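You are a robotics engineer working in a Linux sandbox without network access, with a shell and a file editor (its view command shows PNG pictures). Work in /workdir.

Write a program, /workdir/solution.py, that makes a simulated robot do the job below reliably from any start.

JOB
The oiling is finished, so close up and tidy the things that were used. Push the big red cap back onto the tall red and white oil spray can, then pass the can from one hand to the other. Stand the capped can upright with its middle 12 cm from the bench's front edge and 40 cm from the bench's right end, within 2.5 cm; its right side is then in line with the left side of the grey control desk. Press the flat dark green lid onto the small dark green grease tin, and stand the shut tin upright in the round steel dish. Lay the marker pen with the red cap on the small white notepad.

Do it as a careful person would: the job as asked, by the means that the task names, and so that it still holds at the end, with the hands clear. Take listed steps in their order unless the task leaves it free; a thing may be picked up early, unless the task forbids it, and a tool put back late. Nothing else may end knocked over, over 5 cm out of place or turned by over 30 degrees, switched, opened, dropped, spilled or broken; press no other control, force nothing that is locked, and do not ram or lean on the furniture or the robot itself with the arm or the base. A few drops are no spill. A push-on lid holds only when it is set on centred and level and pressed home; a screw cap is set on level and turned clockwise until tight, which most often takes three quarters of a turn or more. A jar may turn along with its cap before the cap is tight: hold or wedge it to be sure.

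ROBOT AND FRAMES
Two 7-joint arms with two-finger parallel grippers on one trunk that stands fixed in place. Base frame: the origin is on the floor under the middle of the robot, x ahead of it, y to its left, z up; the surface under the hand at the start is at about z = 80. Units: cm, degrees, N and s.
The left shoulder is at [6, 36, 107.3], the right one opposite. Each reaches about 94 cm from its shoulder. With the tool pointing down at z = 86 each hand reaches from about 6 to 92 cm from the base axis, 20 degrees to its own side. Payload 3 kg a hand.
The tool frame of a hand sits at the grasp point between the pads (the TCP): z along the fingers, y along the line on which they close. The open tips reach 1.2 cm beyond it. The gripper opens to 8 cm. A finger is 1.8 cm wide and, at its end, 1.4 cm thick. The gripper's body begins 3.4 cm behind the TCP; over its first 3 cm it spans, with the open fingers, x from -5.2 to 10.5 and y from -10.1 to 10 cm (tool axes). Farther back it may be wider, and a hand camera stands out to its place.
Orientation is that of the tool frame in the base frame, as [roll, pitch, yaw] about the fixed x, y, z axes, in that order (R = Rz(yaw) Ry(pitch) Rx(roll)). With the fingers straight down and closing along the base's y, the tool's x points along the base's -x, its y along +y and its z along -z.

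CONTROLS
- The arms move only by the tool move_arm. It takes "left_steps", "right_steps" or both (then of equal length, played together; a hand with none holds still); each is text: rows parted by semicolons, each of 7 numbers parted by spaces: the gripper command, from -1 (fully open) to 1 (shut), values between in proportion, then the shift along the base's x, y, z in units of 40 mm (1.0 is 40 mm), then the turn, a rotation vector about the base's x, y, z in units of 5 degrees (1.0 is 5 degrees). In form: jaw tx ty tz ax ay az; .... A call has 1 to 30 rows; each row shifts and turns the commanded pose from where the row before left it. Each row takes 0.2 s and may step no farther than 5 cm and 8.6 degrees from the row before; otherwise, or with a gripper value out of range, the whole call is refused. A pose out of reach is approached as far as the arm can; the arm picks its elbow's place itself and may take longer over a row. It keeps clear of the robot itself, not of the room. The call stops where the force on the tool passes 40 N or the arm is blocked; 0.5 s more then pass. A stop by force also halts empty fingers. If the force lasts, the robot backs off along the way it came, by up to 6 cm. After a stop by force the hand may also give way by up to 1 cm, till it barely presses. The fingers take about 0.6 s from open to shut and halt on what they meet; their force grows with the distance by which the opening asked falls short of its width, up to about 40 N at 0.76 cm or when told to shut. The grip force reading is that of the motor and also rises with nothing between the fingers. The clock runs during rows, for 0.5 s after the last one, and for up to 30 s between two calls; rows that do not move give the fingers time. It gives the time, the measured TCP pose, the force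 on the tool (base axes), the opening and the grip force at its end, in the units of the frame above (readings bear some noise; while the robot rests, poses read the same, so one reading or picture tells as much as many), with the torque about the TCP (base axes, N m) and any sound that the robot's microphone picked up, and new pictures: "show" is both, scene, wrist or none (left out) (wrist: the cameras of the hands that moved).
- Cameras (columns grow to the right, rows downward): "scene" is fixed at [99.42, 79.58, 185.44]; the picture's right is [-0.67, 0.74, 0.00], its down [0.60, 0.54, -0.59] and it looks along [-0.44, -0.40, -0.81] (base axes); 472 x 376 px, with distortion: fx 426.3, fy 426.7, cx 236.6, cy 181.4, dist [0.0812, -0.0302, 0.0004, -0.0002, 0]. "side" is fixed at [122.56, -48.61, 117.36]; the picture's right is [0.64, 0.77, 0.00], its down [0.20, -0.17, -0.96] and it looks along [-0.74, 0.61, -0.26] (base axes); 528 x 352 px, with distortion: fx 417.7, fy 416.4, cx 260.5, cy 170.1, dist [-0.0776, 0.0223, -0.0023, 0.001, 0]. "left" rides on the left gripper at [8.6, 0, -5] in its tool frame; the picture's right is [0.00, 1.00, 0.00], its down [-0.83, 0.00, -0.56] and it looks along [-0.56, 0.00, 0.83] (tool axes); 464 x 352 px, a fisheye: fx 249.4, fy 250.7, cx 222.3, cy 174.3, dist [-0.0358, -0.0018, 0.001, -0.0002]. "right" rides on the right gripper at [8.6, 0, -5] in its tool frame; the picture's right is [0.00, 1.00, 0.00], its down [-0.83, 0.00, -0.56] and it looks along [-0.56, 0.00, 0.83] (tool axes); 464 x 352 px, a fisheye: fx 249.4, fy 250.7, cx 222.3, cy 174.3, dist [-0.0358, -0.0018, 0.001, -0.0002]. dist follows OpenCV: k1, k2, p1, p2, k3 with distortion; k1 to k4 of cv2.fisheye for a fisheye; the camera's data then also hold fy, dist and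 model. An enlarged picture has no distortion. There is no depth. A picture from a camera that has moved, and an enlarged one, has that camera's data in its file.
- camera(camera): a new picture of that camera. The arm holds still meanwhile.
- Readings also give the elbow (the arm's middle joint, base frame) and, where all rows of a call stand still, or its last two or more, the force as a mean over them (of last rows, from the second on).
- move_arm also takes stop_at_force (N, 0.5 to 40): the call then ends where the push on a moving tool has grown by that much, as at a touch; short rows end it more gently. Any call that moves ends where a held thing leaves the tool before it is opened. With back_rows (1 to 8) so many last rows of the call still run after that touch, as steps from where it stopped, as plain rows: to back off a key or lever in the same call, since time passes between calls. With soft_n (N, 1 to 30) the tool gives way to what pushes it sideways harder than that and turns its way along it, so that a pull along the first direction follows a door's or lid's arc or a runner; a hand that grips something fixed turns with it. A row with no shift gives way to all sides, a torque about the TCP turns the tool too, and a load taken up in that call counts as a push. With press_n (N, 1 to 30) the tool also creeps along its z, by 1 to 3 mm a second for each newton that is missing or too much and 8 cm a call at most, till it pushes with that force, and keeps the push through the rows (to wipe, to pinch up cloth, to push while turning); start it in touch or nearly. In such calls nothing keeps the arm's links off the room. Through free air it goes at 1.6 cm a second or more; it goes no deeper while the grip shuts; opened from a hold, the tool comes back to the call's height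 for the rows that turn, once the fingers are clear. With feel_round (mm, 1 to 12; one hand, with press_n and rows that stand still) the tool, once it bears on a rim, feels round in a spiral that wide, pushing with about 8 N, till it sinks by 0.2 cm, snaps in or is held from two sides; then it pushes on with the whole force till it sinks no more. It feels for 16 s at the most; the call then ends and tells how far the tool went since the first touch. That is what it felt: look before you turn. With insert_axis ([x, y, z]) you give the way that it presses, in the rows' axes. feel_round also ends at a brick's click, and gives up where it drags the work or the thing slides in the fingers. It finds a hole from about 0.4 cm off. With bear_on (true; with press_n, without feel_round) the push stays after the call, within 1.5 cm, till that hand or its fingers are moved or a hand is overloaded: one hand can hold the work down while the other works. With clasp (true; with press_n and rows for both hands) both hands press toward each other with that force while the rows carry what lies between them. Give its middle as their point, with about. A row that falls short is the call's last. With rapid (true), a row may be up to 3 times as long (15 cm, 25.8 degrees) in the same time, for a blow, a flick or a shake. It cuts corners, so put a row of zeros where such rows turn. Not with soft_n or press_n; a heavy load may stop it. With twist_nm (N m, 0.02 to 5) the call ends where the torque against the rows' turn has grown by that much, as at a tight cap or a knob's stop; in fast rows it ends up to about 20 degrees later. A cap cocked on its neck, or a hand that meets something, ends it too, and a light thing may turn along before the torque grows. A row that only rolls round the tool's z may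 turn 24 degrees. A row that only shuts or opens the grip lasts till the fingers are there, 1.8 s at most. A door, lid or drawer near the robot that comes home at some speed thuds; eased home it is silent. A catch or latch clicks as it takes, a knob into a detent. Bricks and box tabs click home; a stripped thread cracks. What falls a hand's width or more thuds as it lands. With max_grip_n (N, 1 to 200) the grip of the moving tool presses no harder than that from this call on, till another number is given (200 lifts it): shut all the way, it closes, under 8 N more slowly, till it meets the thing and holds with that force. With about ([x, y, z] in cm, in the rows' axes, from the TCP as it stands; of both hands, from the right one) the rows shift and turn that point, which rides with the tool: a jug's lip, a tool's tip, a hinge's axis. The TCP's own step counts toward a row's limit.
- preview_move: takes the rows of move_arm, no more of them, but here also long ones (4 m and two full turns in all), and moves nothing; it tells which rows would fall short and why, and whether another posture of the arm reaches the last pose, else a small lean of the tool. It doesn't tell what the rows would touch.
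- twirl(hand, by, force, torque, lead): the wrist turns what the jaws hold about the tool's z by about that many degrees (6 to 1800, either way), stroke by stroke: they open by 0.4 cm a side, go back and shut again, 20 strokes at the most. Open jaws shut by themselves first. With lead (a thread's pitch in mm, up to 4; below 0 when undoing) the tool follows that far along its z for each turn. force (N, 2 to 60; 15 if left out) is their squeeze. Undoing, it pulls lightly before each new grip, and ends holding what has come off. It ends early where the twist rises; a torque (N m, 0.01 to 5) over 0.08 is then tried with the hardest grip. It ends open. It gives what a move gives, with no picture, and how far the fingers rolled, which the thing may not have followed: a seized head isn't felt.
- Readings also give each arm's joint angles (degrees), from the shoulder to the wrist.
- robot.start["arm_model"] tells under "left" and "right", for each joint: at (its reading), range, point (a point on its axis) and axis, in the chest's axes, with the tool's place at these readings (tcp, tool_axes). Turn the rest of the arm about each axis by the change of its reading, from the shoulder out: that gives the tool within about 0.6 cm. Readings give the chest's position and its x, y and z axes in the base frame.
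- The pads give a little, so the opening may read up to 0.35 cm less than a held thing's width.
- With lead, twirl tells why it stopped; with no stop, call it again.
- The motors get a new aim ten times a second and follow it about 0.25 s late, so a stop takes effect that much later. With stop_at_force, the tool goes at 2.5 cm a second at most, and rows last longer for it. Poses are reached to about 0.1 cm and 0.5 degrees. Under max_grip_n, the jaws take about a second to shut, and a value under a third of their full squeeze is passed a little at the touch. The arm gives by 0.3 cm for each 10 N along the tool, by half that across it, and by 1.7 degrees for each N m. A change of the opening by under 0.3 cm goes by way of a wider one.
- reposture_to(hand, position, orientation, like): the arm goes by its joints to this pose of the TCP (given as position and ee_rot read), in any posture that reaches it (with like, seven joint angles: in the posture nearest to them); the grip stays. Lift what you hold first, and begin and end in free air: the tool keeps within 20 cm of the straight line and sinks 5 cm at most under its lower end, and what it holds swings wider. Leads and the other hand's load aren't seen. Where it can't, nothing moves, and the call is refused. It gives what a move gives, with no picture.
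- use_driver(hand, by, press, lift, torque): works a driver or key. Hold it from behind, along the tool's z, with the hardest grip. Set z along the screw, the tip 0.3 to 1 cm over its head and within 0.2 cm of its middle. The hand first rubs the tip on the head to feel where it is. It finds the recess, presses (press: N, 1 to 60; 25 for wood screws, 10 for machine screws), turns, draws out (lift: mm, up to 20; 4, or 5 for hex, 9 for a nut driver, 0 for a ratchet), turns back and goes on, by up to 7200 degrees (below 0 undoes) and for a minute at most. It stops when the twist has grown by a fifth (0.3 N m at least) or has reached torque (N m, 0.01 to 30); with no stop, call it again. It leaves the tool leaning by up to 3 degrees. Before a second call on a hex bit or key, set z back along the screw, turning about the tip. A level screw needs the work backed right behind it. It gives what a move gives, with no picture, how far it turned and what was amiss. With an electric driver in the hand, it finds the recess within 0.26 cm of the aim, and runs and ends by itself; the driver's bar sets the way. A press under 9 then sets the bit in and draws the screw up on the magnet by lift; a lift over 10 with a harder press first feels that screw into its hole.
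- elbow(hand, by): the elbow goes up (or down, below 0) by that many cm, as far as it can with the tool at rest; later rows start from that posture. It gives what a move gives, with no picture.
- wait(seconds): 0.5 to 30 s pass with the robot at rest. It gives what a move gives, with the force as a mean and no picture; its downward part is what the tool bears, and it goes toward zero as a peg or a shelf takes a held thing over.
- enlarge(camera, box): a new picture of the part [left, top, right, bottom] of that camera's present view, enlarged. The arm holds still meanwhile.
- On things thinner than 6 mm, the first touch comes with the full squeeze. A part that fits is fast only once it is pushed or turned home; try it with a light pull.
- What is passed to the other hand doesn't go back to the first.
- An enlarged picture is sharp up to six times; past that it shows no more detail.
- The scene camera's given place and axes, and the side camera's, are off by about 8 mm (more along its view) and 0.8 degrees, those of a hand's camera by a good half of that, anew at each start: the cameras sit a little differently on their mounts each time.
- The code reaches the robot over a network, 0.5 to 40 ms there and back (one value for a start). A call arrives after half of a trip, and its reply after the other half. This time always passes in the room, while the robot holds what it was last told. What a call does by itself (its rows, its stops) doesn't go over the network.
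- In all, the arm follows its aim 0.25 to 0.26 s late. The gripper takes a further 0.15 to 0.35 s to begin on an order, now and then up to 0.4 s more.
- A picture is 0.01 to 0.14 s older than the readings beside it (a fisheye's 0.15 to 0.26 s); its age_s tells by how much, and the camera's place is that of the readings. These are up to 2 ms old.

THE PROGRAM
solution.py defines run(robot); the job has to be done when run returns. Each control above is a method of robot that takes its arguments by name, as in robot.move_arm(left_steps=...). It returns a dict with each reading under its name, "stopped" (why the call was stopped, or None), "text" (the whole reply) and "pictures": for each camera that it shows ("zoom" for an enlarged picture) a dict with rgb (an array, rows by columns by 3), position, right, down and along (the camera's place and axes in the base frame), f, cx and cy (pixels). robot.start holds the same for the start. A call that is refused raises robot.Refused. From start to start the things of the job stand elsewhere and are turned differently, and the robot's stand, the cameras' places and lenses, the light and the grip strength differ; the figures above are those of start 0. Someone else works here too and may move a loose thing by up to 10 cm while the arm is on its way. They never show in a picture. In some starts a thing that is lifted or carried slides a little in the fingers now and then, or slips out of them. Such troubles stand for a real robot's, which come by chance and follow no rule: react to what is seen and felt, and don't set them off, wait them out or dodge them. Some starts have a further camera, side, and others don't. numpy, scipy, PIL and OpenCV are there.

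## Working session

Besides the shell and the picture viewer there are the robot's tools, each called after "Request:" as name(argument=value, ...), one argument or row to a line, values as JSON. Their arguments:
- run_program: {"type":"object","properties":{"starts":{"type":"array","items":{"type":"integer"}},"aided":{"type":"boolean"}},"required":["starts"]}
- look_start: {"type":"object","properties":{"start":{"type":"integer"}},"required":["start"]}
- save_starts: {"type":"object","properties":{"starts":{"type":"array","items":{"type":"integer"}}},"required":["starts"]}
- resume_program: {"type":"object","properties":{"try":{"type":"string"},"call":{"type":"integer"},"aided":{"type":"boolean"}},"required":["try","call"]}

Start 0 reads:
t: 0.0
left_position: [48.37, 25.13, 113.67]
left_ee_rot: [180.0, 0.0, 180.0]
left_wrist_force: [0.2, 0.0, -0.5]
left_wrist_torque: [0.01, 0.03, 0.0]
left_gripper_width: 7.99
left_gripper_force: 0.0
left_joint angles: [5.9, -21.8, 7.5, 131.5, 3.0, 70.1, 11.9]
left_elbow: [1.91, 35.54, 139.84]
right_position: [63.12, -16.55, 111.82]
right_ee_rot: [-180.0, 0.0, -180.0]
right_wrist_force: [0.4, -0.3, -0.5]
right_wrist_torque: [0.03, 0.0, 0.0]
right_gripper_width: 8.01
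right_gripper_force: 0.1
right_joint angles: [13.9, 8.0, 5.2, 101.3, -0.8, 70.7, 19.3]
right_elbow: [18.27, -32.34, 137.52]
chest position: [-0.01, 0.01, 107.31]
chest axes: [[1.0, 0.0, 0.0], [0.0, 1.0, 0.0], [0.0, 0.0, 1.0]]
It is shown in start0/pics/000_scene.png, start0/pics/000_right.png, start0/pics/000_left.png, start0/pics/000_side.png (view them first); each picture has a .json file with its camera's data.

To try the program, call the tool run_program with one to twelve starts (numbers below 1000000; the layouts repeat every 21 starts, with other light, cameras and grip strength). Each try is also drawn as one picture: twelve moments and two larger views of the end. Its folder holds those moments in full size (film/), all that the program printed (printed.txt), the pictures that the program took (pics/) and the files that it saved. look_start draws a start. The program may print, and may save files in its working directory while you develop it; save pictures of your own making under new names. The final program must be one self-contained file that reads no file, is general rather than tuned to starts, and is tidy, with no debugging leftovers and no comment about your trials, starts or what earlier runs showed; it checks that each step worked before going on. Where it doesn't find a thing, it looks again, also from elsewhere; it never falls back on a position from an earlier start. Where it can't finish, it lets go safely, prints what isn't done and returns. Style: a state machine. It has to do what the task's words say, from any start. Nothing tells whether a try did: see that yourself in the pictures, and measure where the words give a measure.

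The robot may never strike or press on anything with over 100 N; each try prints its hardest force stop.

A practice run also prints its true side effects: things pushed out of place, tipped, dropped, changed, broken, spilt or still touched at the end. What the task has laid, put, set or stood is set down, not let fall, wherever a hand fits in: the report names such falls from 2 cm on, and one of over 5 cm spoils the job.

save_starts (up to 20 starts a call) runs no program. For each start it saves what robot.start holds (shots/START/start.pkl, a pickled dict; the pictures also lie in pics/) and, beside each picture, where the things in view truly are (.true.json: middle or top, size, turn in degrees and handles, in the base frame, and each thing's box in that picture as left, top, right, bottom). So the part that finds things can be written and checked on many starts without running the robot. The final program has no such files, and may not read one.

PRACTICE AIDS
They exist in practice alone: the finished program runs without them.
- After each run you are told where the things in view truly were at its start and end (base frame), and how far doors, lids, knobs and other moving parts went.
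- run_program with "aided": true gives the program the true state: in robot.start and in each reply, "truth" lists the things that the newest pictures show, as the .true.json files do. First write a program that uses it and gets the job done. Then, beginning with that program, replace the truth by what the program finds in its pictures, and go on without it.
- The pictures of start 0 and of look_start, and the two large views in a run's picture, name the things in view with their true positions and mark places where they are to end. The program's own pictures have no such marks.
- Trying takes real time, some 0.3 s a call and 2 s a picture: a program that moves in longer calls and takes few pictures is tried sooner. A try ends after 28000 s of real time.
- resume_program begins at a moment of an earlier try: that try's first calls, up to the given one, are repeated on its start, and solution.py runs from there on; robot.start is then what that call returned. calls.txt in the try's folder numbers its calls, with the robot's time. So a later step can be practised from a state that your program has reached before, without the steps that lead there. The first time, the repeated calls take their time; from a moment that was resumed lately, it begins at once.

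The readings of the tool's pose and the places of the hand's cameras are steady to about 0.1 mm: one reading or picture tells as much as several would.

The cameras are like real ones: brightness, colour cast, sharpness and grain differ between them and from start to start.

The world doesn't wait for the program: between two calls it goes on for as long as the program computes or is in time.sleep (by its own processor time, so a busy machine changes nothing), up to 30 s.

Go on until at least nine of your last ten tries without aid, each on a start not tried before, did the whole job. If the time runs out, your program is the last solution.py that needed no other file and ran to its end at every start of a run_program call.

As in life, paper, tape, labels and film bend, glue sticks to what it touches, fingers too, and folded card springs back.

```bash
cd /workdir; ls -laR . | head -50; cat start0/pics/*.json; nproc; free -g; python3 -V; pip list 2>/dev/null
```

```text
.:
total 16
drwxr-xr-x  4 agent agent 4096 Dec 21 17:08 .
drwxr-xr-x 22 root  root  4096 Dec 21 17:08 ..
drwxr-xr-x  2 agent agent 4096 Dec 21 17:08 pics
drwxr-xr-x  3 agent agent 4096 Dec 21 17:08 start0

./pics:
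total 8
drwxr-xr-x 2 agent agent 4096 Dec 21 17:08 .
drwxr-xr-x 4 agent agent 4096 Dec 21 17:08 ..

./start0:
total 12
drwxr-xr-x 3 agent agent 4096 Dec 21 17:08 .
drwxr-xr-x 4 agent agent 4096 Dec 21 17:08 ..
drwxr-xr-x 2 agent agent 4096 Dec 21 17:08 pics

./start0/pics:
total 1060
drwxr-xr-x 2 agent agent   4096 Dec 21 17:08 .
drwxr-xr-x 3 agent agent   4096 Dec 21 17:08 ..
-rw-r--r-- 1 agent agent    267 Jan  1  1970 000_left.json
-rw-r--r-- 1 agent agent 240607 Jan  1  1970 000_left.png
-rw-r--r-- 1 agent agent    273 Jan  1  1970 000_right.json
-rw-r--r-- 1 agent agent 247017 Jan  1  1970 000_right.png
-rw-r--r-- 1 agent agent    274 Jan  1  1970 000_scene.json
-rw-r--r-- 1 agent agent 298625 Jan  1  1970 000_scene.png
-rw-r--r-- 1 agent agent    273 Jan  1  1970 000_side.json
-rw-r--r-- 1 agent agent 268267 Jan  1  1970 000_side.png
{"position": [39.66, 25.11, 118.73], "right": [0.0006, 1.0, -0.001], "down": [0.8274, -0.0, 0.5616], "along": [0.5616, -0.0011, -0.8274], "f": 249.4, "cx": 222.3, "cy": 174.3, "fy": 250.7, "dist": [-0.0358, -0.0018, 0.001, -0.0002], "model": "fisheye", "age_s": 0.22}{"position": [54.53, -16.56, 116.82], "right": [0.0007, 1.0, -0.0005], "down": [0.8275, -0.0003, 0.5615], "along": [0.5615, -0.0008, -0.8275], "f": 249.4, "cx": 222.3, "cy": 174.3, "fy": 250.7, "dist": [-0.0358, -0.0018, 0.001, -0.0002], "model": "fisheye", "age_s": 0.209}{"position": [99.42, 79.58, 185.44], "right": [-0.669, 0.7432, 0.0], "down": [0.5994, 0.5396, -0.5912], "along": [-0.4394, -0.3955, -0.8065], "f": 426.3, "cx": 236.6, "cy": 181.4, "fy": 426.7, "dist": [0.0812, -0.0302, 0.0004, -0.0002, 0], "model": "radial", "age_s": 0.067}{"position": [122.56, -48.61, 117.36], "right": [0.6356, 0.772, 0.0], "down": [0.2036, -0.1676, -0.9646], "along": [-0.7447, 0.6131, -0.2637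], "f": 417.7, "cx": 260.5, "cy": 170.1, "fy": 416.4, "dist": [-0.0776, 0.0223, -0.0023, 0.001, 0], "model": "radial", "age_s": 0.08}2
               total        used        free      shared  buff/cache   available
Mem:               3           0           3           0           0           3
Swap:              0           0           0
Python 3.13.15
```

View /workdir/start0/pics/000_scene.png

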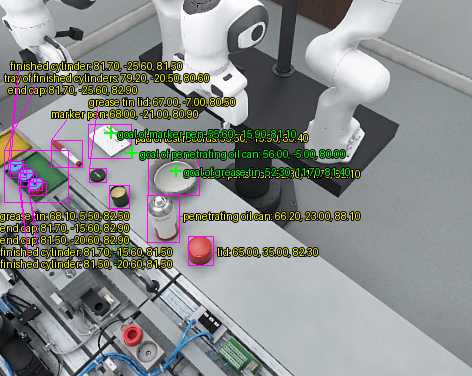

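View /workdir/start0/pics/000_right.png

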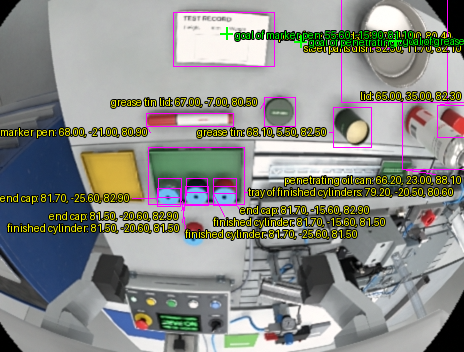

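View /workdir/start0/pics/000_left.png

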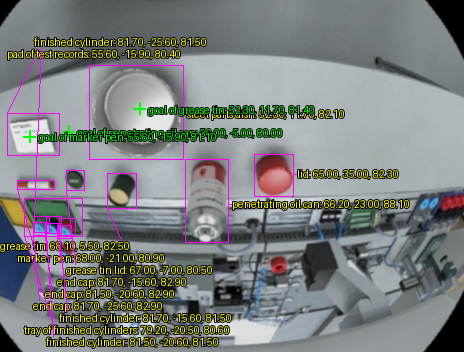

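View /workdir/start0/pics/000_side.png

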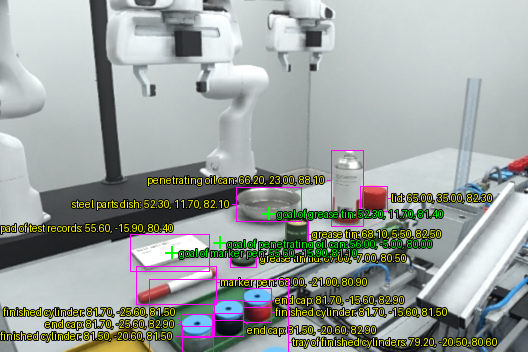

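Request:
save_starts(
  starts=[0,1,2,3,4,5,6,7,8,9,10,11,12,13,14,15,16,17,18,19],
)

```text
shots/0: start.pkl, pics/000_scene.true.json, pics/000_right.true.json, pics/000_left.true.json, pics/000_side.true.json
shots/1: start.pkl, pics/000_scene.true.json, pics/000_right.true.json, pics/000_left.true.json, pics/000_side.true.json
shots/2: start.pkl, pics/000_scene.true.json, pics/000_right.true.json, pics/000_left.true.json, pics/000_side.true.json
shots/3: start.pkl, pics/000_scene.true.json, pics/000_right.true.json, pics/000_left.true.json, pics/000_side.true.json
shots/4: start.pkl, pics/000_scene.true.json, pics/000_right.true.json, pics/000_left.true.json, pics/000_side.true.json
shots/5: start.pkl, pics/000_scene.true.json, pics/000_right.true.json, pics/000_left.true.json, pics/000_side.true.json
shots/6: start.pkl, pics/000_scene.true.json, pics/000_right.true.json, pics/000_left.true.json, pics/000_side.true.json
shots/7: start.pkl, pics/000_scene.true.json, pics/000_right.true.json, pics/000_left.true.json, pics/000_side.true.json
shots/8: start.pkl, pics/000_scene.true.json, pics/000_right.true.json, pics/000_left.true.json, pics/000_side.true.json
shots/9: start.pkl, pics/000_scene.true.json, pics/000_right.true.json, pics/000_left.true.json, pics/000_side.true.json
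shots/10: start.pkl, pics/000_scene.true.json, pics/000_right.true.json, pics/000_left.true.json, pics/000_side.true.json
shots/11: start.pkl, pics/000_scene.true.json, pics/000_right.true.json, pics/000_left.true.json, pics/000_side.true.json
shots/12: start.pkl, pics/000_scene.true.json, pics/000_right.true.json, pics/000_left.true.json, pics/000_side.true.json
shots/13: start.pkl, pics/000_scene.true.json, pics/000_right.true.json, pics/000_left.true.json, pics/000_side.true.json
shots/14: start.pkl, pics/000_scene.true.json, pics/000_right.true.json, pics/000_left.true.json, pics/000_side.true.json
shots/15: start.pkl, pics/000_scene.true.json, pics/000_right.true.json, pics/000_left.true.json, pics/000_side.true.json
shots/16: start.pkl, pics/000_scene.true.json, pics/000_right.true.json, pics/000_left.true.json, pics/000_side.true.json
shots/17: start.pkl, pics/000_scene.true.json, pics/000_right.true.json, pics/000_left.true.json, pics/000_side.true.json
shots/18: start.pkl, pics/000_scene.true.json, pics/000_right.true.json, pics/000_left.true.json, pics/000_side.true.json
shots/19: start.pkl, pics/000_scene.true.json, pics/000_right.true.json, pics/000_left.true.json, pics/000_side.true.json
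```

```bash
cd /workdir; ls -R shots/0; python3 -c "
import pickle,pprint,numpy as np
s=pickle.load(open('shots/0/start.pkl','rb'))
for k,v in s.items():
    if k=='pictures':
        for c,p in v.items(): print(c,{a:(b if a!='rgb' else b.shape) for a,b in p.items()})
    else: print(k, v)
"; cat shots/0/pics/000_scene.true.json; python3 -c "
import numpy, scipy, cv2, PIL; print(numpy.__version__, scipy.__version__, cv2.__version__, PIL.__version__)
import importlib.metadata as m
print([d.name for d in m.distributions()])"
```

```text
shots/0:
pics
start.pkl

shots/0/pics:
000_left.json
000_left.png
000_left.true.json
000_right.json
000_right.png
000_right.true.json
000_scene.json
000_scene.png
000_scene.true.json
000_side.json
000_side.png
000_side.true.json
stopped None
text t: 0.0
left_position: [48.37, 25.13, 113.67]
left_ee_rot: [180.0, 0.0, 180.0]
left_wrist_force: [0.2, 0.0, -0.5]
left_wrist_torque: [0.01, 0.03, 0.0]
left_gripper_width: 7.99
left_gripper_force: 0.0
left_joint angles: [5.9, -21.8, 7.5, 131.5, 3.0, 70.1, 11.9]
left_elbow: [1.91, 35.54, 139.84]
right_position: [63.12, -16.55, 111.82]
right_ee_rot: [-180.0, 0.0, -180.0]
right_wrist_force: [0.4, -0.3, -0.5]
right_wrist_torque: [0.03, 0.0, 0.0]
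right_gripper_width: 8.01
right_gripper_force: 0.1
right_joint angles: [13.9, 8.0, 5.2, 101.3, -0.8, 70.7, 19.3]
right_elbow: [18.27, -32.34, 137.52]
chest position: [-0.01, 0.01, 107.31]
chest axes: [[1.0, 0.0, 0.0], [0.0, 1.0, 0.0], [0.0, 0.0, 1.0]]
t 0.0
left_position [48.37, 25.13, 113.67]
left_ee_rot [180.0, 0.0, 180.0]
left_wrist_force [0.2, 0.0, -0.5]
left_wrist_torque [0.01, 0.03, 0.0]
left_gripper_width 7.99
left_gripper_force 0.0
left_joint angles [5.9, -21.8, 7.5, 131.5, 3.0, 70.1, 11.9]
left_elbow [1.91, 35.54, 139.84]
right_position [63.12, -16.55, 111.82]
right_ee_rot [-180.0, 0.0, -180.0]
right_wrist_force [0.4, -0.3, -0.5]
right_wrist_torque [0.03, 0.0, 0.0]
right_gripper_width 8.01
right_gripper_force 0.1
right_joint angles [13.9, 8.0, 5.2, 101.3, -0.8, 70.7, 19.3]
right_elbow [18.27, -32.34, 137.52]
chest position [-0.01, 0.01, 107.31]
chest axes [[1.0, 0.0, 0.0], [0.0, 1.0, 0.0], [0.0, 0.0, 1.0]]
scene {'position': array([ 99.42,  79.58, 185.44]), 'right': array([-0.669 ,  0.7432,  0.    ]), 'down': array([ 0.5994,  0.5396, -0.5912]), 'along': array([-0.4394, -0.3955, -0.8065]), 'f': 426.3, 'cx': 236.6, 'cy': 181.4, 'fy': 426.7, 'dist': array([ 0.0812, -0.0302,  0.0004, -0.0002,  0.    ]), 'model': 'radial', 'age_s': 0.067, 'rgb': (376, 472, 3)}
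right {'position': array([ 54.53, -16.56, 116.82]), 'right': array([ 7.e-04,  1.e+00, -5.e-04]), 'down': array([ 8.275e-01, -3.000e-04,  5.615e-01]), 'along': array([ 5.615e-01, -8.000e-04, -8.275e-01]), 'f': 249.4, 'cx': 222.3, 'cy': 174.3, 'fy': 250.7, 'dist': array([-0.0358, -0.0018,  0.001 , -0.0002]), 'model': 'fisheye', 'age_s': 0.209, 'rgb': (352, 464, 3)}
left {'position': array([ 39.66,  25.11, 118.73]), 'right': array([ 6.e-04,  1.e+00, -1.e-03]), 'down': array([ 0.8274, -0.    ,  0.5616]), 'along': array([ 0.5616, -0.0011, -0.8274]), 'f': 249.4, 'cx': 222.3, 'cy': 174.3, 'fy': 250.7, 'dist': array([-0.0358, -0.0018,  0.001 , -0.0002]), 'model': 'fisheye', 'age_s': 0.22, 'rgb': (352, 464, 3)}
side {'position': array([122.56, -48.61, 117.36]), 'right': array([0.6356, 0.772 , 0.    ]), 'down': array([ 0.2036, -0.1676, -0.9646]), 'along': array([-0.7447,  0.6131, -0.2637]), 'f': 417.7, 'cx': 260.5, 'cy': 170.1, 'fy': 416.4, 'dist': array([-0.0776,  0.0223, -0.0023,  0.001 ,  0.    ]), 'model': 'radial', 'age_s': 0.08, 'rgb': (352, 528, 3)}
arm_model {'left': {'at': [5.91, -21.83, 7.5, 131.54, 2.96, 70.14, 11.87], 'range': [[-164.0, 164.0], [-99.0, 99.0], [-164.0, 164.0], [6.0, 174.0], [-164.0, 164.0], [-33.0, 179.0], [-209.0, 119.0]], 'point': [[6.0, 36.0, 0.0], [6.0, 36.0, 0.0], [-5.69, 37.21, 29.33], [1.75, 35.36, 32.38], [39.75, 26.93, 27.08], [39.75, 26.93, 27.08], [48.36, 25.12, 16.38]], 'axis': [[0.0, 0.0, -1.0], [0.103, 0.9947, 0.0], [0.3698, -0.0383, -0.9283], [0.2226, 0.9737, 0.0485], [-0.9204, 0.1935, 0.3396], [0.2057, 0.9786, -0.0001], [0.0, 0.0001, 1.0]], 'slides': [False, False, False, False, False, False, False], 'tcp': [48.36, 25.12, 6.38], 'tool_axes': [[-1.0, 0.0, 0.0], [0.0, 1.0, -0.0001], [0.0, -0.0001, -1.0]]}, 'right': {'at': [13.89, 8.04, 5.24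, 101.32, -0.77, 70.67, 19.33], 'range': [[-164.0, 164.0], [-99.0, 99.0], [-164.0, 164.0], [6.0, 174.0], [-164.0, 164.0], [-33.0, 179.0], [-209.0, 119.0]], 'point': [[6.0, -36.0, 0.0], [6.0, -36.0, 0.0], [10.29, -34.94, 31.29], [18.0, -32.26, 30.14], [54.81, -19.46, 25.22], [54.81, -19.46, 25.22], [63.11, -16.54, 14.52]], 'axis': [[0.0, 0.0, 1.0], [-0.2401, 0.9707, 0.0], [0.1357, 0.0336, 0.9902], [-0.3269, 0.945, 0.0128], [0.8904, 0.3125, -0.3309], [-0.3311, 0.9436, 0.0001], [0.0001, 0.0001, -1.0]], 'slides': [False, False, False, False, False, False, False], 'tcp': [63.12, -16.54, 4.52], 'tool_axes': [[-1.0, 0.0, -0.0001], [0.0, 1.0, 0.0001], [0.0001, 0.0001, -1.0]]}}
{"time_s": 0.0, "things": [{"name": "penetrating oil can", "centre": [66.2, 23.0, 88.1], "size": [6.6, 6.6, 16.2], "yaw": -90.0, "tilt": 0, "foot_top_z": [80.0, 96.1], "box": [147, 195, 179, 242]}, {"name": "front of the bench", "top": [58.2, 35.0, 80.0], "size": [112.0, 25.0], "yaw": -90.0}, {"name": "grease tin", "centre": [68.1, 5.5, 82.5], "size": [4.5, 4.5, 5.0], "yaw": 39.0, "tilt": 0, "foot_top_z": [80.0, 85.0], "box": [109, 185, 129, 208]}, {"name": "parts dish", "top": [52.3, 11.7, 81.4], "size": [9.4, 9.4], "yaw": -176.0}, {"name": "marker pen", "centre": [68.0, -21.0, 80.9], "size": [13.5, 2.0, 1.8], "yaw": -90.0, "tilt": 0, "foot_top_z": [80.0, 81.8], "box": [51, 140, 82, 167]}, {"name": "pad of test records", "centre": [55.6, -15.9, 80.4], "size": [12.7, 7.6, 0.8], "yaw": 87.0, "tilt": 0, "foot_top_z": [80.0, 80.8], "box": [88, 124, 131, 158]}, {"name": "grease tin lid", "centre": [67.0, -7.0, 80.5], "size": [4.7, 4.7, 0.9], "yaw": -90.0, "tilt": 0, "foot_top_z": [80.0, 80.9], "box": [89, 168, 106, 182]}, {"name": "end cap", "centre": [81.7, -15.6, 82.9], "size": [4.0, 4.0, 0.9], "yaw": -90.0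, "tilt": 0, "foot_top_z": [82.5, 83.3], "box": [28, 178, 42, 190]}, {"name": "end cap", "centre": [81.5, -20.6, 82.9], "size": [4.0, 4.0, 0.9], "yaw": -50.0, "tilt": 0, "foot_top_z": [82.5, 83.3], "box": [18, 169, 33, 181]}, {"name": "steel parts dish", "centre": [52.3, 11.7, 82.1], "size": [15.0, 14.6, 4.2], "yaw": -176.0, "tilt": 0, "foot_top_z": [80.0, 84.2], "box": [148, 153, 199, 195]}, {"name": "end cap", "centre": [81.7, -25.6, 82.9], "size": [4.0, 4.0, 0.9], "yaw": -10.0, "tilt": 0, "foot_top_z": [82.5, 83.3], "box": [8, 161, 23, 172]}, {"name": "finished cylinder", "centre": [81.7, -15.6, 81.5], "size": [4.0, 4.0, 2.5], "yaw": -90.0, "tilt": 0, "foot_top_z": [80.3, 82.8], "box": [29, 182, 46, 195]}, {"name": "tray of finished cylinders", "centre": [79.2, -20.5, 80.6], "size": [16.2, 11.2, 1.2], "yaw": -90.0, "tilt": 0, "foot_top_z": [80.0, 81.2], "box": [4, 150, 68, 202]}, {"name": "finished cylinder", "centre": [81.5, -20.6, 81.5], "size": [4.0, 4.0, 2.5], "yaw": -50.0, "tilt": 0, "foot_top_z": [80.3, 82.8], "box": [20, 173, 36, 186]}, {"name": "lid", "centre": [65.0, 35.0, 82.3], "size": [6.6, 6.6, 4.6], "yaw": -90.0, "tilt": 0, "foot_top_z": [80.0, 84.5], "box": [188, 236, 213, 265]}, {"name": "finished cylinder", "centre": [81.7, -25.6, 81.5], "size": [4.0, 4.0, 2.5], "yaw": -10.0, "tilt": 0, "foot_top_z": [80.3, 82.8], "box": [10, 164, 26, 177]}]}2.3.5 1.16.1 4.12.0 12.3.0
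['opencv-python-headless', 'PyOpenGL', 'scipy', 'pillow', 'fsspec', 'numpy', 'absl-py', 'glfw', 'mujoco', 'etils', 'typing_extensions', 'importlib_resources', 'zipp']
```

Request:
save_starts(
  starts=[20,21,22,23,24,25,26,27,28,29,30,31,32,33,34,35,36,37,38,39],
)

```text
shots/20: start.pkl, pics/000_scene.true.json, pics/000_right.true.json, pics/000_left.true.json, pics/000_side.true.json
shots/21: start.pkl, pics/000_scene.true.json, pics/000_right.true.json, pics/000_left.true.json, pics/000_side.true.json
shots/22: start.pkl, pics/000_scene.true.json, pics/000_right.true.json, pics/000_left.true.json, pics/000_side.true.json
shots/23: start.pkl, pics/000_scene.true.json, pics/000_right.true.json, pics/000_left.true.json, pics/000_side.true.json
shots/24: start.pkl, pics/000_scene.true.json, pics/000_right.true.json, pics/000_left.true.json, pics/000_side.true.json
shots/25: start.pkl, pics/000_scene.true.json, pics/000_right.true.json, pics/000_left.true.json, pics/000_side.true.json
shots/26: start.pkl, pics/000_scene.true.json, pics/000_right.true.json, pics/000_left.true.json, pics/000_side.true.json
shots/27: start.pkl, pics/000_scene.true.json, pics/000_right.true.json, pics/000_left.true.json, pics/000_side.true.json
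shots/28: start.pkl, pics/000_scene.true.json, pics/000_right.true.json, pics/000_left.true.json, pics/000_side.true.json
shots/29: start.pkl, pics/000_scene.true.json, pics/000_right.true.json, pics/000_left.true.json, pics/000_side.true.json
shots/30: start.pkl, pics/000_scene.true.json, pics/000_right.true.json, pics/000_left.true.json, pics/000_side.true.json
shots/31: start.pkl, pics/000_scene.true.json, pics/000_right.true.json, pics/000_left.true.json, pics/000_side.true.json
shots/32: start.pkl, pics/000_scene.true.json, pics/000_right.true.json, pics/000_left.true.json, pics/000_side.true.json
shots/33: start.pkl, pics/000_scene.true.json, pics/000_right.true.json, pics/000_left.true.json, pics/000_side.true.json
shots/34: start.pkl, pics/000_scene.true.json, pics/000_right.true.json, pics/000_left.true.json, pics/000_side.true.json
shots/35: start.pkl, pics/000_scene.true.json, pics/000_right.true.json, pics/000_left.true.json, pics/000_side.true.json
shots/36: start.pkl, pics/000_scene.true.json, pics/000_right.true.json, pics/000_left.true.json, pics/000_side.true.json
shots/37: start.pkl, pics/000_scene.true.json, pics/000_right.true.json, pics/000_left.true.json, pics/000_side.true.json
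shots/38: start.pkl, pics/000_scene.true.json, pics/000_right.true.json, pics/000_left.true.json, pics/000_side.true.json
shots/39: start.pkl, pics/000_scene.true.json, pics/000_right.true.json, pics/000_left.true.json, pics/000_side.true.json
```

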